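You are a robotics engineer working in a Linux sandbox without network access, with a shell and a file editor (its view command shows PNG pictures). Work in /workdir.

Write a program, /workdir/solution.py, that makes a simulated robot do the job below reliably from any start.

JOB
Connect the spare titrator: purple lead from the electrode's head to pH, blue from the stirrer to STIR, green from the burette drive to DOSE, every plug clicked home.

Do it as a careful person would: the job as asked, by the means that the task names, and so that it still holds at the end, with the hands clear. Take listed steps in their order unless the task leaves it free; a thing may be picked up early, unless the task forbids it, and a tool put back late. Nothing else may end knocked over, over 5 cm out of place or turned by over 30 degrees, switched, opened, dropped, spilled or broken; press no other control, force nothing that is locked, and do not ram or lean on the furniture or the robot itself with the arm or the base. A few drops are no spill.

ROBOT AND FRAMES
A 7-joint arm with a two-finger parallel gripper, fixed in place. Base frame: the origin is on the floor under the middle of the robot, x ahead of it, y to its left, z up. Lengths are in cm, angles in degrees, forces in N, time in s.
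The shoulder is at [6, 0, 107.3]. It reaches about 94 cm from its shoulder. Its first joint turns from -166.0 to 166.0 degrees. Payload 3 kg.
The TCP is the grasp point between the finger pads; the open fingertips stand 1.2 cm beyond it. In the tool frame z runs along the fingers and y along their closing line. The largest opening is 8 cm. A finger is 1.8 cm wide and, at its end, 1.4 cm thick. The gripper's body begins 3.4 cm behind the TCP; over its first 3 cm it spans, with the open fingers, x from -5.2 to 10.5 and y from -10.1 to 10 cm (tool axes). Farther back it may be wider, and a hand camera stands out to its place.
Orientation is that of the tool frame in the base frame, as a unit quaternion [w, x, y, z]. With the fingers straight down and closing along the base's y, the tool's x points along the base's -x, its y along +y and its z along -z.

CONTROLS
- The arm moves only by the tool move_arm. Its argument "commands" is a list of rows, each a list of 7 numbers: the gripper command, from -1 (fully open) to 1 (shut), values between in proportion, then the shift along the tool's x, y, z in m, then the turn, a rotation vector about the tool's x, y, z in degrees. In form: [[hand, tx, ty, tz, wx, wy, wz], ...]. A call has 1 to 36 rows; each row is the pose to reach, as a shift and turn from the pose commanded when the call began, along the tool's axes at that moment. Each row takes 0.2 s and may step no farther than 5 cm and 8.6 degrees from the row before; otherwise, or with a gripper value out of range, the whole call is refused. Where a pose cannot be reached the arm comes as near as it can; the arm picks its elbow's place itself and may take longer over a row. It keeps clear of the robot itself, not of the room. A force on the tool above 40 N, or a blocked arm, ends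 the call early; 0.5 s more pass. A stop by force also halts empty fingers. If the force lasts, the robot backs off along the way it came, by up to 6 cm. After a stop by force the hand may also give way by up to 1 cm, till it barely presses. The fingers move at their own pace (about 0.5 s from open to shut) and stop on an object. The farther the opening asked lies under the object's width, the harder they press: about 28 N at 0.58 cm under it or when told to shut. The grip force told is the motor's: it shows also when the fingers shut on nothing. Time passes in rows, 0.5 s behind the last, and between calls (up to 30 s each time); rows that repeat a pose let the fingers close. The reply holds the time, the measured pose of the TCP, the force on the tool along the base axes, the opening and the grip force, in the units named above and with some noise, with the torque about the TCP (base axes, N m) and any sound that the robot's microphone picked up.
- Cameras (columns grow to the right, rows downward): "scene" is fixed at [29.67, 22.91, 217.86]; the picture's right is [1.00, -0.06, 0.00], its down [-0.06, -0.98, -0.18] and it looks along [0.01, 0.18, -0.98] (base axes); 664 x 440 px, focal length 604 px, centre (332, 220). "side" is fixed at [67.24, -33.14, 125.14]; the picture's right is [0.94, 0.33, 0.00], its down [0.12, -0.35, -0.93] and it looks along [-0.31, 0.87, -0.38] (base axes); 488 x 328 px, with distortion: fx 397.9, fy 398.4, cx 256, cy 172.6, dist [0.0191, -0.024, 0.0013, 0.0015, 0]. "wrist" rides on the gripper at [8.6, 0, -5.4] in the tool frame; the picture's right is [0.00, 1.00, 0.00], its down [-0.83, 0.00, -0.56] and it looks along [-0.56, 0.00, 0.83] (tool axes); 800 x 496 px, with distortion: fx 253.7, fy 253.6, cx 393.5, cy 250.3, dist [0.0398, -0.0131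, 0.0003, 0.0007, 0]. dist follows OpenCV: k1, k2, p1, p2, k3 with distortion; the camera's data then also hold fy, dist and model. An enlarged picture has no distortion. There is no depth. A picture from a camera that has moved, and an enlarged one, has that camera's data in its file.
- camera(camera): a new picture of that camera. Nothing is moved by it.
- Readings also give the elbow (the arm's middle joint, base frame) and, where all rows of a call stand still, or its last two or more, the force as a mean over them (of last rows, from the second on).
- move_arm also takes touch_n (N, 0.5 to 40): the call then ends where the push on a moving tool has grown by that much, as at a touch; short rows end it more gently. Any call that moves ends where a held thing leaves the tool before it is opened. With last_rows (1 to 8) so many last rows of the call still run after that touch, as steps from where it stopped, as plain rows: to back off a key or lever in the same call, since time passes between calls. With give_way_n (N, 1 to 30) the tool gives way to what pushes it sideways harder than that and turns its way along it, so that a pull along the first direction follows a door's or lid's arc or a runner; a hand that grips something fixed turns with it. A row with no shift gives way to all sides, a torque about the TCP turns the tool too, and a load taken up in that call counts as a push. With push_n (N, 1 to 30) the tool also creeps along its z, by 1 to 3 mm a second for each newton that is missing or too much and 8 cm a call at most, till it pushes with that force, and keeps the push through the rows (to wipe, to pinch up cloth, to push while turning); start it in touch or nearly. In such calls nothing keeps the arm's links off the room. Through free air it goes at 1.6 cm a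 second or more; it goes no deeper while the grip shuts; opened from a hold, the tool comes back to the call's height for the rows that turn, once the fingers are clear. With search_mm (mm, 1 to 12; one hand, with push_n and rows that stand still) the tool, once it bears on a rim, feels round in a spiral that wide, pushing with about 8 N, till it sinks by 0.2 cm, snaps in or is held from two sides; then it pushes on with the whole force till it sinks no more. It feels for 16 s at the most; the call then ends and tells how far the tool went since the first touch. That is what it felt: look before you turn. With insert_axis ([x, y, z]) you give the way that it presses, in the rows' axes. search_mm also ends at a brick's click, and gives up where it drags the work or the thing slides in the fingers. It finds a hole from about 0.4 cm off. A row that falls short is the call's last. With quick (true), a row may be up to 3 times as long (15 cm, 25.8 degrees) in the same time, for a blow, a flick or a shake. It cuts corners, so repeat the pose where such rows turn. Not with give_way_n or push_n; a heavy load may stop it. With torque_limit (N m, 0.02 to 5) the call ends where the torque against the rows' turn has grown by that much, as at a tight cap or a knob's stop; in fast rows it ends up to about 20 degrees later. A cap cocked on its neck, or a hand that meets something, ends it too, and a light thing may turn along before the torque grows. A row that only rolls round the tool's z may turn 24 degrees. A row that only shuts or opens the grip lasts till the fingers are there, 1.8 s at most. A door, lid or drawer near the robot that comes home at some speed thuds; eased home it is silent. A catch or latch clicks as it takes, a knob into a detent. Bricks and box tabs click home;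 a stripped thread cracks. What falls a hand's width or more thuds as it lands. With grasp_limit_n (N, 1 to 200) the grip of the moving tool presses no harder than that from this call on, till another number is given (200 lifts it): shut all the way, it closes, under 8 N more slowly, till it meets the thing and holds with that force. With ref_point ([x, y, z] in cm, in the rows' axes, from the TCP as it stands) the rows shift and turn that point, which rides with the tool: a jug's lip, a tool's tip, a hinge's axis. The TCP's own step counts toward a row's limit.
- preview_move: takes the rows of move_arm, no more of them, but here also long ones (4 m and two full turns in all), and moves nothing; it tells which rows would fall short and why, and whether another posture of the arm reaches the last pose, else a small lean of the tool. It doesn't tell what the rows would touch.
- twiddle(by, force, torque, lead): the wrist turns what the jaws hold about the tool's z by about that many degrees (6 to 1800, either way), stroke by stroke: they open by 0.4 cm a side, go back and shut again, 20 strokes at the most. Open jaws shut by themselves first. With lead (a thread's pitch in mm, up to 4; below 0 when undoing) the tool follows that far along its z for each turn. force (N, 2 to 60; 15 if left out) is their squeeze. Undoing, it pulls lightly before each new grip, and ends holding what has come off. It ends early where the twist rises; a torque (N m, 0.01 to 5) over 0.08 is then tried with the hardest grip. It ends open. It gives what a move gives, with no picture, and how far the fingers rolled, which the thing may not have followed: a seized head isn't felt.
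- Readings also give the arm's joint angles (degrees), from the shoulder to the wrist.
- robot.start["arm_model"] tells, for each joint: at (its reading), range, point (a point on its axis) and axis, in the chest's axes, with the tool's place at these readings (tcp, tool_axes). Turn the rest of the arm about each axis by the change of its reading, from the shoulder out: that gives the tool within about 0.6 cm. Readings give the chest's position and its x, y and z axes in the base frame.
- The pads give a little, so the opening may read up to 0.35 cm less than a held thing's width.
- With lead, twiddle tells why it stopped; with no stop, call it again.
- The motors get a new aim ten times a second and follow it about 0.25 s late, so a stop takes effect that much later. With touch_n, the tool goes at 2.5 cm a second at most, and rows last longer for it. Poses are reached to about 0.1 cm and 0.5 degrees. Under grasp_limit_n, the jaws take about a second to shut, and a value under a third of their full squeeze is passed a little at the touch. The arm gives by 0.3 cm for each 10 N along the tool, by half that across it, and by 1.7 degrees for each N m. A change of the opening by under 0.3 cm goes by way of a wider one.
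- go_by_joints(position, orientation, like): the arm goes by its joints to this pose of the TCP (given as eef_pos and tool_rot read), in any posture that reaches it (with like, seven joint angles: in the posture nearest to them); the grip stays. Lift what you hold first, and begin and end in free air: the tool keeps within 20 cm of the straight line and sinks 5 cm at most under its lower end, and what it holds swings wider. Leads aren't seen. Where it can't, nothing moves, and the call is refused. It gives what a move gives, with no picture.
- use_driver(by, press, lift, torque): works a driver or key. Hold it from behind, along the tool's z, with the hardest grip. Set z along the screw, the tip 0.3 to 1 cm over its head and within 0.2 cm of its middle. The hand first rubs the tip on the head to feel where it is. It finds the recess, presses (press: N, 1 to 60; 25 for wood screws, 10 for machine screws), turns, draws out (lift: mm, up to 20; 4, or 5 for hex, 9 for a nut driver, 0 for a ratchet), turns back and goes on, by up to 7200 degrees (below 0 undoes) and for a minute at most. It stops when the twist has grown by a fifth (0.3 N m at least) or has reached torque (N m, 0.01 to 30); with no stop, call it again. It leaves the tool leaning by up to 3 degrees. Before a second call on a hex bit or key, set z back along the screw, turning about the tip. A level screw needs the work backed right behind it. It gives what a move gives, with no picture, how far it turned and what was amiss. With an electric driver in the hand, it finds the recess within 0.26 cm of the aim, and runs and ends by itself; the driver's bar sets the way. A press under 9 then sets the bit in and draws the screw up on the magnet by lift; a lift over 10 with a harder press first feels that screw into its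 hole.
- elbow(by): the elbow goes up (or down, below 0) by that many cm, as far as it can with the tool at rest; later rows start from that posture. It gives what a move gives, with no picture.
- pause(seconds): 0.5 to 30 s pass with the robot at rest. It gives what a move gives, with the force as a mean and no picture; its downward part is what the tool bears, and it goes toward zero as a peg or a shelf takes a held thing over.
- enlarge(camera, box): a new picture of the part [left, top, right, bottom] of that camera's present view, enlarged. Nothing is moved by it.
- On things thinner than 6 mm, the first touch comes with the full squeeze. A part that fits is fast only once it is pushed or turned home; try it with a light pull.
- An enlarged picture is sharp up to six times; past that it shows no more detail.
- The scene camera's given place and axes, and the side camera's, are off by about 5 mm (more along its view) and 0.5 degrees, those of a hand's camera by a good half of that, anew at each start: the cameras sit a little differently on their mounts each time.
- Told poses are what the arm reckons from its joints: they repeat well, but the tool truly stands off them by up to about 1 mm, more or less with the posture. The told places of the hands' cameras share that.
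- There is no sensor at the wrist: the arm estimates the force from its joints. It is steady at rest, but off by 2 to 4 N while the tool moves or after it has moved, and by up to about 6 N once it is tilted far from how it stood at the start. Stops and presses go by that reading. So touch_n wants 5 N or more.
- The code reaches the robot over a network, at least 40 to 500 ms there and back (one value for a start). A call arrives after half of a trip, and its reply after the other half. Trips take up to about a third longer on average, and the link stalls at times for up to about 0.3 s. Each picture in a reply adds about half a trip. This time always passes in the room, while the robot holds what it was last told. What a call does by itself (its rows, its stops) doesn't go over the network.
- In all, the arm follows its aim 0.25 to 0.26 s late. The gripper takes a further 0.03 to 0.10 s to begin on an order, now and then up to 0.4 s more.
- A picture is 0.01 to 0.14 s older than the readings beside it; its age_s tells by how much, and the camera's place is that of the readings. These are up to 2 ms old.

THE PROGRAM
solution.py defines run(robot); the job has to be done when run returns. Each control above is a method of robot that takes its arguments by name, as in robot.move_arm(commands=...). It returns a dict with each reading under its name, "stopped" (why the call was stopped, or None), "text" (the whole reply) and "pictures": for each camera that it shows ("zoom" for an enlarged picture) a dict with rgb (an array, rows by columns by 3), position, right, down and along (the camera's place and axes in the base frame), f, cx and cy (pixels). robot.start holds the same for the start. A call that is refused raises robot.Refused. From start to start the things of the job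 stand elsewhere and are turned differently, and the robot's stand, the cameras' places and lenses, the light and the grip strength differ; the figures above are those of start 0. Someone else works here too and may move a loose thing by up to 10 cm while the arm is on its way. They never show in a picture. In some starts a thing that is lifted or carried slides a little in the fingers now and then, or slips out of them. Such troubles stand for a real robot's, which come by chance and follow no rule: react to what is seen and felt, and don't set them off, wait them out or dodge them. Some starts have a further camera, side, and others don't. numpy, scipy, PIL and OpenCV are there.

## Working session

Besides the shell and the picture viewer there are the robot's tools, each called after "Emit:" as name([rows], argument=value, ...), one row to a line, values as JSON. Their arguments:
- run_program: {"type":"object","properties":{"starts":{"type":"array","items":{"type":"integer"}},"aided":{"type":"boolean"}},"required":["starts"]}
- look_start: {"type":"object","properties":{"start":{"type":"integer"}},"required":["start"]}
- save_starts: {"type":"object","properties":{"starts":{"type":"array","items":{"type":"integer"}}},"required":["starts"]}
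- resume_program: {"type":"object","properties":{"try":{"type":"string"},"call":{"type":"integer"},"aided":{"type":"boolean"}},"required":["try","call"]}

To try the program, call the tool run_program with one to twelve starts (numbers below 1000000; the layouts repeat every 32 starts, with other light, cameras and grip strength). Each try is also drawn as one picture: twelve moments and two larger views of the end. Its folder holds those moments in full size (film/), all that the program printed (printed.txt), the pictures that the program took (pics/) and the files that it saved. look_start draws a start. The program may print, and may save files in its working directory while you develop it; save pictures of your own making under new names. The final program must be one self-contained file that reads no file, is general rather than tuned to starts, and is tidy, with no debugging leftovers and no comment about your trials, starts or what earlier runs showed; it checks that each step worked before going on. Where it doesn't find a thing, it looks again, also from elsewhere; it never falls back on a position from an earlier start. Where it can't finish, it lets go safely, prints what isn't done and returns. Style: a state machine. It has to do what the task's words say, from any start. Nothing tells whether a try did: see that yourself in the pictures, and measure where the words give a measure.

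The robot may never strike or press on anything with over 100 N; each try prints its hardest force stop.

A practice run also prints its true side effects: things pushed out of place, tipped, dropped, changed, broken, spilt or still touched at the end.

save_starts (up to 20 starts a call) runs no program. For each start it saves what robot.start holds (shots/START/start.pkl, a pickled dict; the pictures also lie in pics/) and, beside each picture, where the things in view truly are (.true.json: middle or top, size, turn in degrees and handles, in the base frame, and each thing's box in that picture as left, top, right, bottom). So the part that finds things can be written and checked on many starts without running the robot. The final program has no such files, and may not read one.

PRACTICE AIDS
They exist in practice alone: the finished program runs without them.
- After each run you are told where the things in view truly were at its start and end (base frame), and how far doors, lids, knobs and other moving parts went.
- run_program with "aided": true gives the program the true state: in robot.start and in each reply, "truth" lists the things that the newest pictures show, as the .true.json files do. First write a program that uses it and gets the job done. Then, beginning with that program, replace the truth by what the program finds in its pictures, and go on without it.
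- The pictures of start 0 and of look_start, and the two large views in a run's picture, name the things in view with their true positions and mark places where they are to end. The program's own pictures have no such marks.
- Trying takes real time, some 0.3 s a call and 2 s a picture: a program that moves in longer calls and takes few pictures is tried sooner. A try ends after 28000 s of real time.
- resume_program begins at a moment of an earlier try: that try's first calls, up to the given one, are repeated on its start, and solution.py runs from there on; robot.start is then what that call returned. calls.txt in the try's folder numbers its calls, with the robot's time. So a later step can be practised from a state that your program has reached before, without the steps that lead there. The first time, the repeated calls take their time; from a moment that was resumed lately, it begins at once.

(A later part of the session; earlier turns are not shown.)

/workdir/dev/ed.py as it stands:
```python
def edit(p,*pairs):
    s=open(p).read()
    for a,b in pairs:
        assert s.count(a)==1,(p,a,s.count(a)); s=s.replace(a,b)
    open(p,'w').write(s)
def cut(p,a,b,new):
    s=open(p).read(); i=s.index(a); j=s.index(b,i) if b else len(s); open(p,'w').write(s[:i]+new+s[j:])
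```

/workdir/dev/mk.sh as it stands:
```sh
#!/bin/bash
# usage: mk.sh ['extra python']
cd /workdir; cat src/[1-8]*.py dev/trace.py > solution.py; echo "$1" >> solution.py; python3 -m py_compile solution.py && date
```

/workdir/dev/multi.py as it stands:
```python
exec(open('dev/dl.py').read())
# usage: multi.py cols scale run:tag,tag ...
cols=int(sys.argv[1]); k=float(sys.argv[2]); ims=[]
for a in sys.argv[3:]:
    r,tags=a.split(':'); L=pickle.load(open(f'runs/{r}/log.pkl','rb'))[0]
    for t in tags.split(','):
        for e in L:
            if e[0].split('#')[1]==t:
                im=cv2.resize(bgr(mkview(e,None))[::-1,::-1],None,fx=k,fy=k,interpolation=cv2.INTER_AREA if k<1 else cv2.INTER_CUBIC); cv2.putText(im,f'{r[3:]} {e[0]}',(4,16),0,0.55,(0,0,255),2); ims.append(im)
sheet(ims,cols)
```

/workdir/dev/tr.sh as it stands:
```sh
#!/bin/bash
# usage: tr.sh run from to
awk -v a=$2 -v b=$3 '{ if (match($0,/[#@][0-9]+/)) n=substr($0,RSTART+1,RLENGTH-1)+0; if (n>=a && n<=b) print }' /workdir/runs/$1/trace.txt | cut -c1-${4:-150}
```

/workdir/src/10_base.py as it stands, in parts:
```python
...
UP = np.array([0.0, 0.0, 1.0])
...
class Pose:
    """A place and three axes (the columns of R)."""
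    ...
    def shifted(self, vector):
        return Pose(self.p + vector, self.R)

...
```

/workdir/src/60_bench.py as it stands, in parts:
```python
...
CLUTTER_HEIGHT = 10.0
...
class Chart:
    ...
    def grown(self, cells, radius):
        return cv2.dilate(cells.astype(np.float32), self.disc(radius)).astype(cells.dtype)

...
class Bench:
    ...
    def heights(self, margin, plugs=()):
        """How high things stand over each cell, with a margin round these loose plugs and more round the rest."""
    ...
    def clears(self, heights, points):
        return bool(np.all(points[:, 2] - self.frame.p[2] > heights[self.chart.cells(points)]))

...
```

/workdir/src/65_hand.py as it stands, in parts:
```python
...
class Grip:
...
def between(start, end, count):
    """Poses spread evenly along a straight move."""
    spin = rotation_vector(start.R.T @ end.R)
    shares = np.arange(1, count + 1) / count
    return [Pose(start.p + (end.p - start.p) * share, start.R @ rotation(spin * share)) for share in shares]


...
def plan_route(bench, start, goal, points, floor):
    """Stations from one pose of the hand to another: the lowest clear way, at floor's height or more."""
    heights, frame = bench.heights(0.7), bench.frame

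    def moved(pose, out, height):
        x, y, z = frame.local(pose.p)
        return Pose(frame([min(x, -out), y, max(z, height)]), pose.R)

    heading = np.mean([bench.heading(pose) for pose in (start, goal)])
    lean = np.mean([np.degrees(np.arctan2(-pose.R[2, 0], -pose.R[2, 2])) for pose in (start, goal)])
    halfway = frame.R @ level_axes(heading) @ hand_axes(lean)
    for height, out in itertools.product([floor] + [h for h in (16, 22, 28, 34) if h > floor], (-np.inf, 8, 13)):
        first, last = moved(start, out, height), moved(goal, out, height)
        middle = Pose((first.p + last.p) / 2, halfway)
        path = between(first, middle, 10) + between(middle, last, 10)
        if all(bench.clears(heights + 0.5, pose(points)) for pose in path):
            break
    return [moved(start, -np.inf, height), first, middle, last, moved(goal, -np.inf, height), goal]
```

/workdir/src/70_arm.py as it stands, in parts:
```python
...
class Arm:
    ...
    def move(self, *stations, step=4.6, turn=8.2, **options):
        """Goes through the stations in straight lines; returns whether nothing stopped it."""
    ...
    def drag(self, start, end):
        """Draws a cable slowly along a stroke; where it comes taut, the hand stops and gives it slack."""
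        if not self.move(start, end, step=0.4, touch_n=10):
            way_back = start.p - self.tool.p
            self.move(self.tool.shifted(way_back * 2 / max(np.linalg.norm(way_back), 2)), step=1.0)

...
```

```bash
cd /workdir && dev/tr.sh 036_start85 88 135 170; dev/tr.sh 036_start85 222 240 170;  python3 dev/multi.py 2 0.8 036_start85:90,98,106,121
```

```text
choose @88 the electrode's head 
locate @88 the stirrer 
   #89 t125 move 4 u14.03 v10.04 z26.96 h0 F [-1, 1, -1] w 2.75 [16, 1, 45, 127, -1, 52, 16]   
     plan_rake plug u39.81 v0.56 z0.64 h84 -> op 3.0 u18.70 v3.21 z1.51 h0 => u18.70 v14.21 z1.51 h0
rake @90 the stirrer blue u39.81 v0.56 z0.64 h84
   #91 t130 move 8 u18.72 v4.22 z4.03 h-0 F [0, 1, -1] w 3.06 [43, 37, 15, 117, -94, 13, 99]   
   #92 t130 move 1 u18.68 v3.28 z2.71 h-0 F [-3, -1, 3] w 3.06 [43, 40, 14, 115, -95, 12, 100]   
   #93 t132 move 7 u18.69 v3.13 z1.62 h0 F [0, 0, 6] w 3.03 [44, 42, 14, 113, -98, 13, 102]   
   #94 t138 move 29 u18.37 v11.49 z1.51 h1 F [3, -3, 3] w 2.99 [33, 37, 26, 127, -114, 20, 116]  stopped in row 25: the force on the tool changed by as much  
   #95 t139 move 2 u18.43 v11.15 z1.54 h1 F [1, -2, 2] w 2.96 [34, 37, 26, 126, -113, 19, 115]  stopped in row 2: the force on the tool passed its limit at 40 N (the read
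   #96 t140 move 2 u18.58 v11.18 z6.52 h1 F [0, 0, 0] w 2.96 [33, 29, 26, 130, -102, 16, 107]   
locate @96 the stirrer 
   #97 t142 move 8 u13.96 v10.12 z27.04 h-0 F [1, 1, 0] w 2.96 [24, 1, 37, 127, -1, 52, 16]   
     plan_rake plug u38.57 v1.00 z0.65 h87 -> NONE
     plan_rake plug u38.57 v1.00 z0.65 h87 -> op 7.6 u11.49 v2.44 z1.50 h-15 => u11.49 v13.44 z1.50 h-15
rake @98 the stirrer blue u38.57 v1.00 z0.65 h87
   #99 t146 move 10 u11.60 v3.43 z3.97 h-15 F [0, 0, 1] w 7.62 [26, 38, 28, 120, -110, 26, 119]   
   #100 t147 move 1 u11.43 v2.40 z2.65 h-15 F [-1, -1, 2] w 7.62 [26, 41, 28, 118, -110, 26, 117]   
   #101 t149 move 7 u11.55 v2.45 z1.70 h-15 F [-1, 1, 4] w 7.62 [24, 44, 30, 117, -113, 29, 118]   
   #102 t153 move 29 u11.41 v7.15 z1.62 h-14 F [3, 1, 5] w 7.55 [5, 49, 49, 127, -122, 41, 118]  stopped in row 16: the force on the tool changed by as much  
   #103 t154 move 2 u11.57 v6.08 z1.57 h-15 F [0, 0, 2] w 7.58 [6, 50, 48, 125, -120, 41, 116]  stopped in row 2: the force on the tool passed its limit at 40 N (the read
   #104 t156 move 2 u11.54 v6.03 z6.47 h-15 F [-1, -1, 1] w 7.62 [3, 43, 52, 128, -113, 39, 112]   
locate @104 the stirrer 
   #105 t158 move 10 u11.58 v10.03 z27.06 h0 F [0, 0, 0] w 7.62 [-28, 36, 93, 126, -40, 63, 41]   
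measure @106 the stirrer blue u39.12 v1.08 z0.64 h84
   #107 t162 move 13 u37.62 v6.03 z19.50 h84 F [0, 1, 2] w 1.87 [23, 59, 73, 98, -58, 67, -19]   
     fit_lying_plug u39.17 v1.13 z0.65 h84 dip -0.1 seen 0.90
grasp @108 the stirrer 
   #109 t165 move 9 u36.78 v2.29 z3.88 h84 F [-1, 0, 1] w 1.87 [27, 74, 62, 91, -68, 53, -22]   
     fit_lying_plug u39.09 v1.20 z0.82 h84 dip 0.7 seen 0.84
   #111 t166 move 1 u36.63 v1.40 z2.92 h83 F [-1, -1, 1] w 1.87 [28, 75, 61, 89, -68, 53, -22]   
   #112 t168 move 7 u36.71 v1.47 z1.71 h84 F [0, -1, 2] w 1.87 [29, 76, 60, 88, -69, 52, -22]   
   #113 t170 move 2 u36.71 v1.45 z1.70 h84 F [1, -2, 2] w 1.26 [29, 76, 60, 88, -69, 52, -22]   
lay_down @113 the stirrer 
     plan_spot blue u39.09 v1.20 z0.82 h84 -> u39.02 v10.89 z0.65 h72
   #114 t171 move 2 u36.67 v1.48 z3.49 h84 F [-1, 1, 2] w 1.26 [28, 74, 61, 89, -68, 53, -22]   
   #115 t173 move 6 u36.80 v11.60 z3.51 h72 F [0, 0, 1] w 1.26 [23, 66, 60, 110, -75, 45, 6]   
   #116 t174 move 1 u36.73 v11.65 z2.88 h72 F [0, -1, 1] w 1.26 [23, 66, 59, 110, -76, 44, 6]   
   #117 t176 move 7 u36.73 v11.61 z1.73 h72 F [-2, -1, 3] w 1.26 [24, 67, 58, 109, -76, 44, 6]   
   #118 t177 move 2 u36.73 v11.61 z1.69 h72 F [-1, 0, 3] w 2.75 [24, 67, 58, 109, -77, 43, 6]   
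   #119 t178 move 4 u36.77 v11.65 z6.63 h72 F [0, 0, 1] w 2.75 [21, 63, 63, 112, -72, 47, 4]   
locate @119 the stirrer 
   #120 t182 move 14 u14.07 v9.96 z27.09 h-0 F [0, -1, 1] w 2.75 [-24, 37, 92, 124, -42, 64, 45]   
measure @121 the stirrer blue u40.06 v11.96 z0.64 h103
   #122 t185 move 11 u38.66 v11.71 z19.55 h73 F [0, 0, 1] w 3.16 [20, 54, 75, 108, -58, 63, -1]   
     fit_lying_plug u40.13 v11.94 z0.65 h102 dip -0.0 seen 0.94
grasp @123 the stirrer 
   #124 t188 move 7 u37.80 v12.48 z3.95 h72 F [-1, 0, 3] w 3.16 [18, 69, 58, 115, -87, 27, 11]   
     fit_lying_plug u40.29 v12.00 z0.73 h102 dip -0.9 seen 0.76
   #126 t189 move 1 u37.88 v11.45 z2.86 h72 F [-1, -1, 0] w 3.16 [19, 70, 57, 112, -87, 28, 10]   
   #127 t191 move 7 u37.96 v11.48 z1.66 h73 F [-1, 1, 0] w 3.16 [20, 71, 56, 111, -88, 26, 10]   
   #128 t192 move 2 u37.95 v11.47 z1.74 h72 F [0, 0, 4] w 1.22 [20, 71, 56, 111, -88, 26, 9]   
lay_down @128 the stirrer 
     plan_spot blue u40.29 v12.00 z0.73 h102 -> u40.32 v13.62 z0.65 h88
   #129 t193 move 2 u37.93 v11.56 z3.57 h73 F [0, -1, 1] w 1.22 [19, 70, 58, 113, -86, 27, 9]   
   #130 t196 move 8 u37.59 v13.63 z3.66 h87 F [0, 0, 2] w 1.22 [15, 73, 61, 116, -79, 31, -13]   
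   #131 t196 move 1 u37.51 v13.70 z2.93 h88 F [1, 0, 0] w 1.22 [15, 74, 60, 115, -79, 31, -13]   
   #132 t198 move 7 u37.61 v13.74 z1.76 h88 F [-1, 0, 1] w 1.22 [16, 74, 59, 114, -80, 30, -13]   
   #133 t200 move 2 u37.61 v13.74 z1.76 h87 F [0, 0, 2] w 2.82 [16, 74, 59, 114, -80, 30, -12]   
   #134 t201 move 4 u37.55 v13.81 z6.79 h87 F [0, -1, 2] w 2.82 [13, 71, 64, 118, -76, 33, -13]   
locate @134 the stirrer 
   #135 t205 move 16 u14.02 v9.87 z27.02 h0 F [1, 0, 0] w 2.82 [-24, 37, 92, 124, -42, 64, 45]   
choose @222 DOSE 
check @222 DOSE 
   #223 t331 move 2 u-9.07 v3.97 z27.02 h-0 F [-2, 0, 1] w 3.2 [59, 10, -24, 117, 5, 55, -12]   
     refit_socket [0.07, -0.0, -0.08] [0.0, 0.0, 0.0]
     fit_seated_plug blue [0.0, -0.01, 0.0] [-5.2, 0.4, 0.6]
choose @224 STIR 
check @224 STIR 
   #225 t332 move 2 u-4.00 v4.00 z26.96 h-0 F [-1, -1, 0] w 3.2 [62, 8, -21, 118, 3, 54, -6]   
     refit_socket [0.05, 0.03, -0.03] [0.0, 0.0, 0.0]
     fit_seated_plug purple [-0.28, -0.02, -0.0] [3.6, -0.6, 0.9]
   #227 t334 move 4 u12.04 v3.99 z27.07 h-0 F [2, 1, -1] w 3.2 [70, 10, -13, 116, 3, 54, 10]   
     refit_socket [0.06, -0.02, 0.02] [0.0, 0.0, 0.0]
     fit_seated_plug purple [-0.3, 0.01, 0.01] [8.0, -0.0, -0.8]
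   #229 t335 move 2 u5.04 v4.00 z26.95 h0 F [-1, 0, 1] w 3.2 [65, 8, -16, 118, 3, 54, 3]   
     refit_socket [0.04, -0.05, -0.01] [0.0, 0.0, 0.0]
     fit_seated_plug purple [-0.3, -0.01, 0.0] [7.7, -0.3, -0.1]
regrip @230 pH 
   #231 t338 move 7 u4.89 v3.45 z11.38 h-0 F [-1, 1, 1] w 2.79 [62, 25, -13, 139, -6, -15, 14]   
   #232 t340 move 10 u4.97 v3.01 z5.88 h0 F [0, -1, 0] w 2.79 [61, 34, -11, 135, -6, -20, 14]   
   #233 t342 move 2 u5.01 v3.03 z5.88 h1 F [0, 1, 1] w 1.22 [60, 34, -11, 135, -7, -20, 14]   
insert @233 pH 
   #234 t345 move 10 u4.99 v2.76 z5.88 h1 F [-3, 2, 2] w 1.22 [60, 34, -10, 134, -7, -19, 14]  stopped in row 10: the force on the tool changed by as much  
release @234 pH 
   #235 t346 move 2 u4.99 v2.76 z5.88 h1 F [0, 1, 0] w 2.82 [60, 34, -10, 134, -7, -19, 14]   
   #236 t348 move 2 u4.89 v3.31 z11.31 h0 F [-1, 0, 0] w 2.82 [61, 25, -12, 138, -6, -14, 13]   
choose @236 pH 
check @236 pH 
   #237 t350 move 7 u-3.93 v3.99 z27.05 h-0 F [0, 0, 0] w 2.82 [58, 8, -17, 118, 3, 54, -6]   
     refit_socket [0.03, -0.03, -0.06] [0.0, 0.0, 0.0]
     fit_seated_plug purple [-0.04, -0.02, -0.01] [4.3, -0.9, 1.4]
choose @238 pH 
inspect @238 pH 
choose @238 pH 
check @238 pH 
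   #239 t352 move 6 u-31.53 v3.88 z27.07 h0 F [0, 1, 0] w 2.82 [39, 23, -26, 99, 11, 61, -36]   
     refit_socket [0.04, -0.01, -0.13] [0.0, 0.0, 0.0]
     fit_seated_plug green [-0.05, -0.0, -0.02] [1.8, 0.5, 0.1]
choose @240 the burette drive 
check @240 the burette drive 
```

View /workdir/view/a.png

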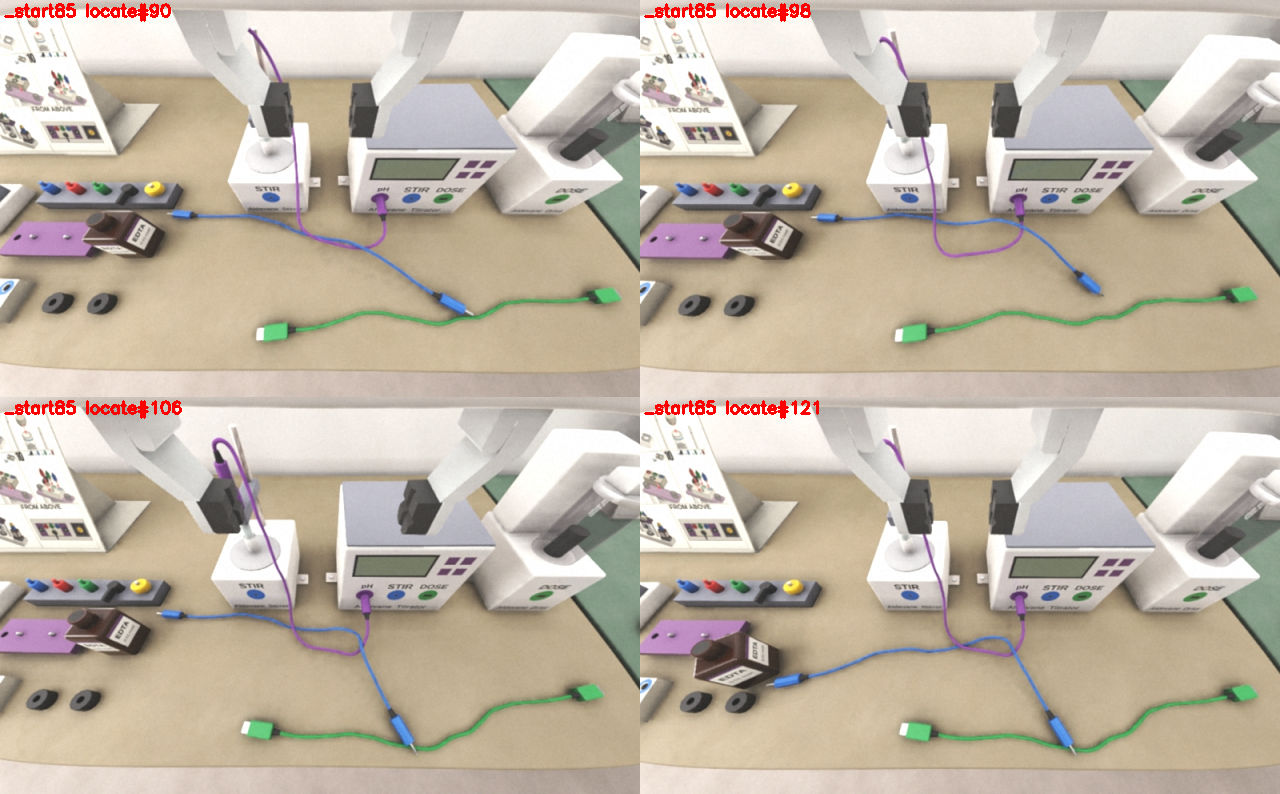

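```bash
cd /workdir && ls runs/036_start85 runs/036_start85/film; sed -n 1,5p runs/036_start85/calls.txt; ls runs/036_start85/pics | head -40
```

```text
runs/036_start85:
calls.txt
film
film.png
log.pkl
pics
printed.txt
solution.py
states.pkl
trace.txt

runs/036_start85/film:
00_0s.png
01_23s.png
02_41s.png
03_65s.png
04_83s.png
05_108s.png
06_130s.png
07_165s.png
08_196s.png
09_251s.png
10_296s.png
11_363s.png
1 2.9 s move_arm
2 3.0 s camera
3 5.3 s move_arm
4 5.4 s camera
5 7.4 s move_arm
109_zoom.json
109_zoom.png
111_wrist.json
111_wrist.png
121_wrist.json
121_wrist.png
131_wrist.json
131_wrist.png
133_zoom.json
133_zoom.png
136_zoom.json
136_zoom.png
148_wrist.json
148_wrist.png
151_zoom.json
151_zoom.png
153_zoom.json
153_zoom.png
165_wrist.json
165_wrist.png
168_zoom.json
168_zoom.png
170_zoom.json
170_zoom.png
175_zoom.json
175_zoom.png
176_zoom.json
176_zoom.png
184_zoom.json
184_zoom.png
187_wrist.json
187_wrist.png
189_zoom.json
189_zoom.png
191_zoom.json
191_zoom.png
197_zoom.json
197_zoom.png
198_zoom.json
198_zoom.png
```

```bash
cd /workdir && cat > dev/film.py <<'EOF'
import cv2,glob,sys,numpy as np
r=sys.argv[1]; fs=sorted(glob.glob(f'runs/{r}/film/*.png')); ims=[cv2.imread(fs[int(i)]) for i in sys.argv[2].split(',')]
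print(ims[0].shape); k=float(sys.argv[3]) if sys.argv[3:] else 1
ims=[cv2.resize(i,None,fx=k,fy=k,interpolation=cv2.INTER_AREA) for i in ims]
while len(ims)%2: ims.append(ims[0]*0)
cv2.imwrite('view/a.png',np.vstack([np.hstack(ims[i:i+2]) for i in range(0,len(ims),2)]))
EOF
python3 dev/film.py 036_start85 6,7,8,11; cp view/a.png view/b.png; python3 dev/t_chart.py 036_start85:106 036_start85:121; cat dev/t_chart.py
```

```text
(400, 640, 3)
exec(open('dev/dl.py').read())
# usage: t_chart.py run:call ...  the chart after the locate picture taken at that call
ims=[]
for arg in sys.argv[1:]:
    r,c=arg.split(':'); c=int(c); d=glob.glob(f'runs/{r}')[0]; S=pickle.load(open(d+'/states.pkl','rb')); L=pickle.load(open(d+'/log.pkl','rb'))[0]
    k=max(k for k in S if k<=c); job=unjob(S[k][0]); b=job.bench
    V=[mkview(e,job.arm.optics) for e in L if e[0].startswith('locate') and min(k,c-1)<int(e[0].split('#')[1])<=c]
    for v in V: b.note_clutter(v)
    plugs=[p for col in HUES for p in b.find_plugs(v,col)]
    im=sample(v.raw,b.chart.pixels(v,0.0))[:,:,::-1].copy(); h=b.heights(0.3,plugs)
    im[h>0]=im[h>0]*0.6+np.array([0,0,100]); im[b.clutter]=(0,0,255); im[~b.top]//=2
    ims.append(np.ascontiguousarray(im[::-1,::-1]))
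sheet(ims,2)
```

View /workdir/view/b.png

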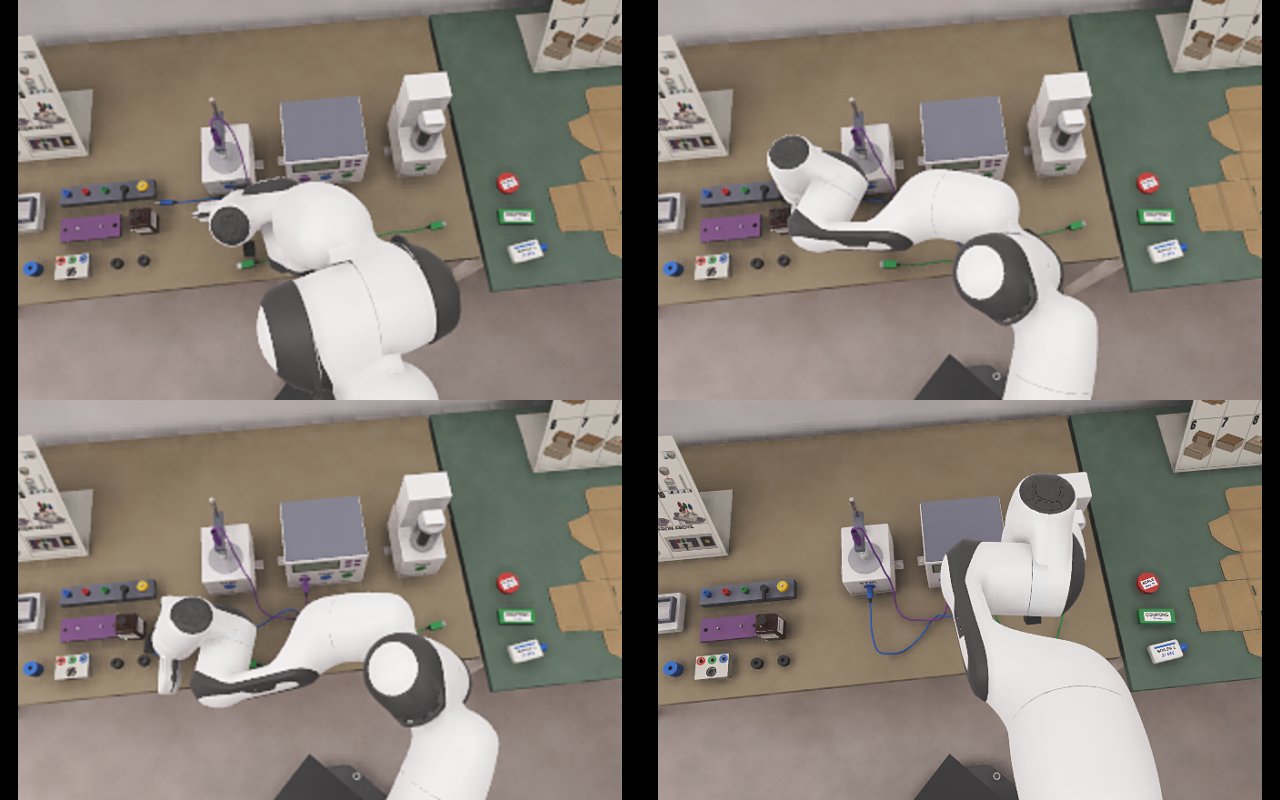

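View /workdir/view/a.png

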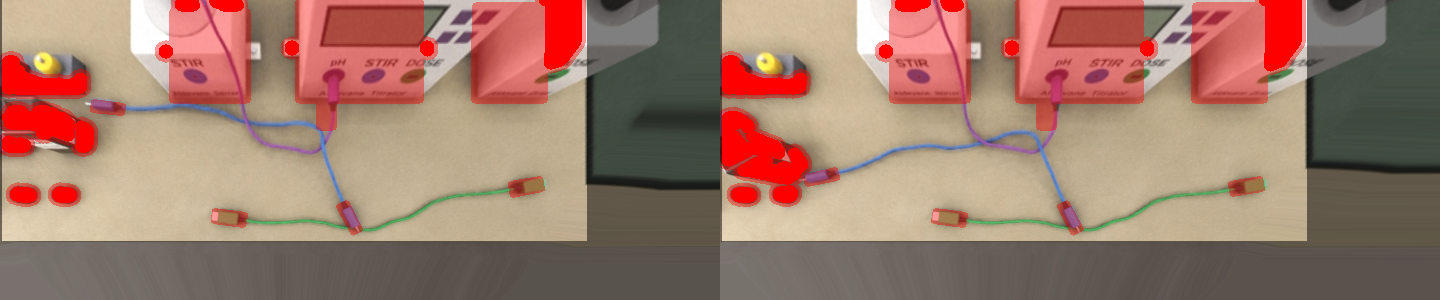

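```bash
cd /workdir && python3 - <<'EOF'
exec(open('dev/ed.py').read())
edit('src/70_arm.py',
('''            self.move(self.tool.shifted(way_back * 2 / max(np.linalg.norm(way_back), 2)), step=1.0)''',
'''            way_back *= 2 / max(np.linalg.norm(way_back), 2)
            self.move(self.tool.shifted(0.25 * UP), self.tool.shifted(0.5 * UP + way_back), step=1.0)'''))
edit('src/65_hand.py',
('''    heights, frame = bench.heights(0.7), bench.frame

''','''    heights, frame = bench.heights(0.7) + 0.5, bench.frame
    clutter = bench.chart.grown(bench.clutter, 0.6) * CLUTTER_HEIGHT

'''),
('''        first, last = moved(start, out, height), moved(goal, out, height)
        middle = Pose((first.p + last.p) / 2, halfway)
        path = between(first, middle, 10) + between(middle, last, 10)
        if all(bench.clears(heights + 0.5, pose(points)) for pose in path):
            break
    return [moved(start, -np.inf, height), first, middle, last, moved(goal, -np.inf, height), goal]''',
'''        over_start, over_goal = moved(start, -np.inf, height), moved(goal, -np.inf, height)
        first, last = moved(start, out, height), moved(goal, out, height)
        middle = Pose((first.p + last.p) / 2, halfway)
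        across = between(first, middle, 10) + between(middle, last, 10)
        out_and_in = between(over_start, first, 6) + between(over_goal, last, 6)
        if (all(bench.clears(heights, pose(points)) for pose in across)
                and all(bench.clears(clutter, pose(points)) for pose in out_and_in)):
            break
    return [over_start, first, middle, last, over_goal, goal]'''))
EOF
dev/mk.sh "RESUME=('036_start85',104)"
```

```text
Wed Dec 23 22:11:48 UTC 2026
```

Emit:
resume_program(try="036_start85", call=104)

```text
start 85: the program ran to its end; ended at 503 s after 234 calls; force stops 3, the hardest at 40 N; side effects: none; picture: runs/037_start85/film.png
truly, at the start (base frame, cm): green lead middle [40.0, 30.8, 74.3]; green plug middle [22.4, 44.8, 74.6], turned 51.0 degrees; green plug middle [57.3, 16.5, 74.6], turned -129.0 degrees; blue lead middle [36.4, 48.6, 74.3]; blue plug middle [23.1, 67.0, 74.7], turned 35.0 degrees; blue plug middle [49.3, 30.0, 74.7], turned -144.0 degrees; purple lead middle [38.8, 39.7, 74.3]; purple plug middle [17.7, 52.0, 74.7], turned 59.0 degrees; purple plug middle [59.8, 27.1, 74.7], turned -121.0 degrees; square titrant bottle middle [14.7, 69.2, 78.4], turned -45.0 degrees; head thumb nut middle [8.0, 63.9, 74.8], turned -45.0 degrees
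truly, at the end (base frame, cm): green lead middle [49.7, 24.4, 76.5]; green plug middle [51.4, 38.7, 78.9], turned -45.0 degrees; green plug middle [63.8, 26.3, 79.0], turned -45.0 degrees; blue lead middle [32.4, 45.9, 77.3]; blue plug middle [32.2, 58.3, 79.0], turned 135.0 degrees; blue plug middle [48.1, 42.4, 79.0], turned 134.0 degrees; purple lead middle [36.5, 52.7, 83.7]; purple plug middle [36.9, 63.1, 94.6], turned -34.0 degrees; purple plug middle [44.3, 45.8, 78.9], turned -45.0 degrees; green case middle [70.9, 3.1, 74.8], turned -51.0 degrees; tin middle [76.9, 9.1, 74.8], turned -30.0 degrees
truly, parts that move: mailer left inner wall turns from 90 (shut) to 0 (open) degrees: 0 at the start, 0 to 0 on the way, 0 at the end; mailer left wall top turns from 90 (shut) to 0 (open) degrees: 0 at the start, 0 to 0 on the way, 0 at the end; mailer left outer wall turns from 90 (shut) to 0 (open) degrees: 0 at the start, 0 to 0 on the way, 0 at the end; mailer left front ear turns from 90 (shut) to 0 (open) degrees: -0 at the start, -0 to -0 on the way, -0 at the end; mailer left back ear turns from 90 (shut) to 0 (open) degrees: 0 at the start, 0 to 0 on the way, 0 at the end
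rakb@106(#109 touch;#110 touch) rakb@114(#117 touch) rakb@120(#124 limit at 40 N) rakb@128(#132 touch) rakb@136(#140 touch) rakb@144 loc | STIR@149 mvg@158 loc mea gra car aim putb@179 layb@179 mvb@193 OK | rrer@218 OK | rive@237 OK | DOSE@257 OK regg@281 ins(#285 touch) rel che regg@293 ins(#297 touch) rel che ins che che che che regp@317 ins(#321 touch) rel che END cpu 25 MB 307 plugged [1, 1, 1, 1, 1, 1]
```

```bash
cd /workdir && dev/tr.sh 037_start85 104 200 150 | grep -v "fit_\|refit"; python3 dev/multi.py 3 0.62 037_start85:106,114,120,128,136,144
```

```text
locate @104 the stirrer 
   #105 t158 move 10 u11.55 v10.05 z27.08 h0 F [1, 1, 2] w 7.62 [-28, 35, 93, 126, -40, 63, 41]   
     plan_rake plug u39.14 v1.05 z0.64 h83 -> op 7.6 u14.16 v3.34 z1.51 h-15 => u14.16 v13.34 z1.51 h-15
rake @106 the stirrer blue u39.14 v1.05 z0.64 h83
   #107 t163 move 8 u14.22 v4.25 z4.04 h-15 F [-1, 0, 2] w 7.62 [14, 45, 44, 121, -102, 36, 106]   
   #108 t163 move 1 u14.14 v3.37 z2.65 h-15 F [-2, -2, -1] w 7.62 [15, 48, 43, 118, -103, 36, 106]   
   #109 t166 move 7 u14.10 v3.30 z1.81 h-15 F [-2, 0, 2] w 7.62 [15, 49, 42, 118, -105, 35, 107]  stopped in row 7: the force on the tool changed by a
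   #110 t167 move 26 u14.16 v3.40 z1.83 h-15 F [0, 0, 2] w 7.62 [15, 49, 42, 118, -105, 35, 107]  stopped in row 3: the force on the tool changed by a
   #111 t168 move 2 u14.16 v3.41 z2.02 h-15 F [0, -1, 0] w 7.62 [15, 49, 43, 118, -104, 35, 106]   
   #112 t170 move 2 u14.24 v3.38 z7.00 h-15 F [-1, 0, 1] w 7.62 [12, 42, 46, 121, -96, 35, 102]   
locate @112 the stirrer 
   #113 t172 move 8 u14.02 v10.01 z27.01 h0 F [0, -1, 2] w 7.62 [-24, 30, 91, 125, -36, 60, 41]   
     plan_rake plug u39.23 v1.10 z0.65 h87 -> op 7.6 u20.17 v2.94 z1.50 h15 => u20.17 v13.94 z1.50 h15
rake @114 the stirrer blue u39.23 v1.10 z0.65 h87
   #115 t176 move 10 u20.23 v4.02 z3.95 h15 F [-1, 0, 0] w 7.62 [14, 51, 45, 117, -119, 24, 92]   
   #116 t176 move 1 u20.12 v2.98 z2.80 h15 F [-3, 1, 2] w 7.62 [15, 53, 44, 114, -120, 24, 91]   
   #117 t178 move 7 u20.20 v2.84 z2.18 h15 F [-1, 0, 4] w 7.62 [16, 54, 44, 114, -122, 25, 93]  stopped in row 5: the force on the tool changed by as 
   #118 t179 move 2 u20.20 v2.93 z7.08 h14 F [-2, 0, 2] w 7.62 [14, 47, 46, 118, -113, 23, 88]   
locate @118 the stirrer 
   #119 t182 move 10 u13.86 v9.97 z26.95 h0 F [1, -1, 2] w 7.62 [-25, 28, 90, 126, -33, 59, 38]   
     plan_rake plug u39.35 v1.25 z0.65 h87 -> NONE
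     plan_rake plug u39.35 v1.25 z0.65 h87 -> op 7.6 u20.26 v2.52 z1.50 h15 => u20.26 v13.52 z1.50 h15
rake @120 the stirrer blue u39.35 v1.25 z0.65 h87
   #121 t186 move 10 u20.15 v3.56 z3.93 h15 F [-3, 0, 0] w 7.62 [18, 49, 41, 116, -118, 21, 93]   
   #122 t186 move 1 u20.33 v2.56 z2.73 h15 F [-1, 0, 0] w 7.62 [19, 52, 41, 113, -120, 22, 93]   
   #123 t188 move 7 u20.23 v2.50 z1.51 h15 F [-1, 1, 1] w 7.62 [19, 54, 40, 112, -121, 22, 94]   
   #124 t192 move 29 u20.28 v6.86 z1.67 h15 F [-1, 1, 0] w 7.62 [16, 50, 42, 120, -124, 24, 99]  stopped in row 14: the force on the tool passed its l
   #125 t193 move 4 u20.28 v4.84 z2.11 h15 F [-2, -1, -1] w 7.62 [17, 51, 41, 116, -121, 22, 95]   
   #126 t194 move 2 u20.23 v4.86 z7.11 h15 F [-3, 1, 0] w 7.62 [16, 43, 43, 120, -112, 20, 90]   
locate @126 the stirrer 
   #127 t197 move 10 u14.05 v10.04 z27.01 h-0 F [0, 0, 0] w 7.62 [-25, 22, 89, 126, -27, 57, 35]   
     plan_rake plug u39.68 v0.61 z0.65 h75 -> op 7.6 u27.53 v2.79 z1.50 h-15 => u27.53 v10.79 z1.50 h-15
rake @128 the stirrer blue u39.68 v0.61 z0.65 h75
   #129 t200 move 10 u27.47 v3.77 z3.94 h-15 F [-1, 2, 1] w 7.62 [39, 46, 35, 112, -98, 40, 117]   
   #130 t201 move 1 u27.56 v2.78 z2.75 h-15 F [0, 0, -1] w 7.62 [39, 48, 34, 109, -98, 40, 115]   
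   #131 t203 move 7 u27.51 v2.75 z1.61 h-15 F [-2, 1, 2] w 7.62 [40, 50, 34, 108, -100, 40, 117]   
   #132 t204 move 21 u27.62 v3.38 z1.50 h-15 F [-4, 2, 3] w 7.58 [40, 49, 34, 109, -101, 40, 118]  stopped in row 4: the force on the tool changed by 
   #133 t205 move 2 u27.42 v2.64 z1.91 h-15 F [-3, 0, -2] w 7.62 [40, 49, 34, 108, -100, 39, 117]   
   #134 t206 move 2 u27.34 v2.64 z6.88 h-15 F [-1, -1, -1] w 7.62 [38, 43, 36, 112, -94, 39, 112]   
locate @134 the stirrer 
   #135 t209 move 10 u14.08 v9.97 z27.05 h-0 F [1, 1, 1] w 7.62 [-24, 14, 87, 127, -17, 54, 28]   
     plan_rake plug u39.87 v0.90 z0.65 h77 -> op 7.6 u27.64 v2.69 z1.50 h-15 => u27.64 v10.69 z1.50 h-15
rake @136 the stirrer blue u39.87 v0.90 z0.65 h77
   #137 t213 move 10 u27.56 v3.82 z3.92 h-15 F [-1, 1, 1] w 7.62 [41, 45, 33, 111, -96, 38, 116]   
   #138 t214 move 1 u27.66 v2.70 z2.63 h-15 F [-2, -2, -1] w 7.62 [42, 47, 32, 108, -98, 38, 116]   
   #139 t216 move 7 u27.60 v2.78 z1.55 h-15 F [-1, -2, 3] w 7.62 [42, 49, 31, 108, -98, 38, 116]   
   #140 t219 move 21 u27.60 v5.67 z1.51 h-15 F [-2, -1, 1] w 7.62 [28, 55, 48, 114, -109, 51, 118]  stopped in row 10: the force on the tool changed b
   #141 t221 move 4 u27.61 v3.64 z1.96 h-15 F [-2, -1, 1] w 7.62 [28, 56, 48, 110, -108, 50, 115]   
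   #142 t222 move 2 u27.63 v3.64 z6.96 h-15 F [-2, 2, 0] w 7.62 [26, 50, 51, 114, -102, 50, 112]   
locate @142 the stirrer 
   #143 t225 move 10 u13.97 v9.96 z26.87 h-0 F [-2, 1, 1] w 7.62 [-23, 44, 93, 124, -47, 68, 49]   
     plan_rake plug u40.04 v2.83 z0.65 h79 -> op 3.0 u24.96 v2.48 z1.50 h0 => u24.96 v15.48 z1.50 h0
rake @144 the stirrer blue u40.04 v2.83 z0.65 h79
   #145 t229 move 10 u24.88 v3.45 z4.06 h-0 F [-2, 1, 0] w 2.96 [19, 55, 51, 115, -114, 41, 103]   
   #146 t229 move 1 u24.97 v2.50 z2.66 h0 F [0, 2, 2] w 2.96 [20, 57, 49, 112, -115, 40, 102]   
   #147 t231 move 7 u24.96 v2.43 z1.53 h-0 F [-2, 1, 1] w 2.96 [21, 59, 49, 112, -116, 40, 103]   
   #148 t239 move 34 u24.95 v15.53 z1.58 h-0 F [-1, 1, 0] w 2.96 [8, 61, 61, 134, -127, 56, 113]   
   #149 t240 move 2 u24.96 v15.49 z6.54 h-0 F [-1, 0, 1] w 2.96 [4, 55, 67, 138, -120, 55, 110]   
locate @149 the stirrer 
choose @149 the stirrer 
locate @149 STIR 
   #150 t242 move 10 u14.00 v9.96 z26.97 h0 F [1, 0, 3] w 2.96 [-21, 56, 96, 122, -57, 77, 54]   
measure @151 STIR green u20.95 v19.13 z0.65 h86
   #152 t246 move 13 u19.48 v19.16 z19.69 h86 F [1, 1, 2] w 2.24 [-22, 71, 96, 139, -72, 75, -15]   
grasp @153 STIR 
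   #154 t248 move 4 u19.45 v20.31 z3.91 h86 F [0, 0, 1] w 2.24 [-18, 79, 72, 139, -94, 60, -12]   
   #156 t249 move 1 u19.41 v19.31 z2.77 h87 F [-1, 1, 1] w 2.24 [-17, 80, 70, 137, -95, 59, -14]   
   #157 t251 move 7 u19.48 v19.28 z1.55 h86 F [-1, 1, 2] w 2.24 [-16, 80, 69, 136, -96, 58, -13]   
   #158 t252 move 2 u19.47 v19.28 z1.54 h86 F [0, 1, 3] w 1.6 [-16, 80, 69, 136, -96, 58, -13]   
lay_down @158 STIR 
     plan_spot green u21.13 v19.19 z0.73 h87 -> u21.14 v16.19 z0.65 h87
   #159 t253 move 2 u19.48 v19.28 z3.42 h86 F [-2, 1, 0] w 1.6 [-18, 79, 71, 138, -94, 60, -13]   
   #160 t254 move 2 u19.42 v16.29 z3.52 h86 F [0, 1, 1] w 1.6 [-15, 80, 72, 133, -92, 60, -16]   
   #161 t255 move 1 u19.46 v16.25 z2.72 h86 F [-1, 3, 0] w 1.6 [-15, 81, 71, 132, -93, 60, -16]   
   #162 t257 move 7 u19.58 v16.27 z1.61 h86 F [0, 0, 1] w 1.6 [-14, 81, 69, 132, -94, 59, -16]   
   #163 t258 move 2 u19.53 v16.28 z1.61 h87 F [-1, 0, 3] w 3.2 [-14, 81, 69, 132, -94, 59, -16]   
   #164 t260 move 4 u19.48 v16.31 z6.56 h87 F [0, 0, 1] w 3.2 [-17, 79, 76, 134, -89, 62, -17]   
locate @164 STIR 
   #165 t264 move 16 u14.09 v9.98 z27.00 h-0 F [-1, 2, 1] w 3.2 [-21, 55, 96, 122, -57, 77, 54]   
measure @166 STIR blue u0.48 v18.80 z0.65 h214
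   #167 t269 move 21 u4.50 v15.69 z23.30 h161 F [0, 0, 1] w 1.9 [-36, 82, 103, 134, -72, 95, -106]   
   #168 t271 move 8 u1.33 v17.59 z19.68 h214 F [0, -1, 1] w 1.9 [-41, 80, 99, 138, -75, 94, -161]   
grasp @169 STIR 
   #170 t276 move 20 u1.66 v17.86 z12.31 h54 F [1, 2, 1] w 2.79 [-54, 78, 82, 149, -89, 58, -6]   
   #171 t282 move 20 u2.02 v18.08 z5.08 h-104 F [1, 0, 0] w 2.79 [135, 67, -68, 136, 54, 51, 84]   
   #172 t284 move 2 u2.00 v18.14 z4.21 h-120 F [0, -1, 1] w 2.79 [132, 68, -68, 132, 53, 58, 97]   
   #174 t285 move 1 u2.06 v17.03 z3.22 h-121 F [1, 1, 0] w 2.79 [130, 68, -66, 133, 59, 54, 95]   
   #175 t287 move 7 u2.01 v17.08 z2.00 h-121 F [0, 1, 0] w 2.79 [129, 68, -64, 132, 60, 53, 95]   
   #176 t288 move 2 u2.01 v17.08 z2.00 h-121 F [1, 0, 0] w 1.26 [129, 68, -64, 132, 60, 53, 95]   
carry @176 STIR 
   #177 t293 move 22 u-0.02 v4.92 z10.10 h0 F [-2, -2, 1] w 1.26 [37, 25, 13, 140, 24, -16, -23]   
aim @177 STIR 
put_down @179 STIR 
lay_down @179 STIR 
     plan_spot blue u0.00 v4.50 z0.65 h0 -> u0.00 v4.50 z0.65 h0
   #180 t296 move 4 u0.03 v7.17 z3.76 h-1 F [-1, 0, -1] w 1.26 [45, 31, 5, 137, 28, -10, -23]   
   #181 t296 move 1 u-0.08 v7.16 z3.08 h-1 F [0, -1, 1] w 1.26 [44, 32, 6, 137, 27, -11, -23]   
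   #182 t298 move 7 u0.01 v7.13 z1.85 h-1 F [0, 1, 1] w 1.26 [44, 34, 6, 136, 27, -12, -23]   
   #183 t299 move 2 u0.01 v7.14 z1.84 h-1 F [-1, 0, 0] w 2.75 [44, 34, 6, 136, 27, -12, -23]   
   #184 t301 move 4 u0.04 v7.13 z6.80 h-1 F [-1, 0, 2] w 2.75 [50, 26, 1, 139, 28, -6, -22]   
locate @184 STIR 
   #185 t303 move 8 u-0.06 v10.01 z27.03 h0 F [1, 2, 0] w 2.75 [76, -2, -30, 130, -2, 52, 1]   
measure @186 STIR blue u-5.31 v5.18 z0.65 h-59
   #187 t305 move 3 u-4.05 v5.95 z19.68 h-4 F [0, -1, 2] w 5.44 [71, 11, -30, 130, 9, 36, -6]   
grasp @188 STIR 
   #189 t307 move 4 u-3.81 v7.04 z4.03 h-4 F [-1, 0, 0] w 5.44 [29, 34, 19, 138, 35, -20, -34]   
   #191 t308 move 1 u-3.76 v6.19 z2.84 h-4 F [-1, 0, 1] w 5.44 [30, 36, 18, 135, 34, -20, -34]   
   #192 t310 move 7 u-3.79 v6.12 z1.64 h-4 F [-1, 1, -1] w 5.44 [29, 39, 18, 134, 33, -21, -34]   
   #193 t311 move 2 u-3.74 v6.12 z1.62 h-4 F [-1, -1, 1] w 3.03 [30, 39, 18, 134, 34, -21, -34]   
lay_down @193 STIR 
     plan_spot blue u-5.23 v5.30 z0.78 h-59 -> u-5.23 v11.30 z0.65 h-59
   #194 t312 move 2 u-3.76 v6.12 z3.48 h-4 F [-1, -1, 1] w 3.03 [31, 35, 17, 135, 35, -19, -34]   
   #195 t313 move 2 u-3.68 v12.16 z3.46 h-4 F [0, 0, 1] w 3.03 [22, 33, 24, 147, 29, -27, -30]   
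   #196 t314 move 1 u-3.78 v12.19 z2.80 h-4 F [-2, 1, 0] w 3.03 [22, 34, 24, 146, 28, -28, -30]   
   #197 t316 move 7 u-3.73 v12.09 z1.65 h-4 F [-1, 0, 3] w 3.03 [22, 37, 24, 145, 28, -29, -30]   
   #198 t317 move 2 u-3.72 v12.11 z1.56 h-4 F [-1, 0, 0] w 4.52 [22, 37, 24, 145, 28, -29, -30]   
   #199 t319 move 4 u-3.76 v12.13 z6.59 h-4 F [0, 0, -1] w 4.52 [24, 26, 24, 149, 31, -22, -30]   
locate @199 STIR 
   #200 t321 move 8 u-3.70 v10.02 z27.02 h1 F [0, -1, -2] w 4.52 [81, -3, -40, 131, -2, 51, -3]   
```

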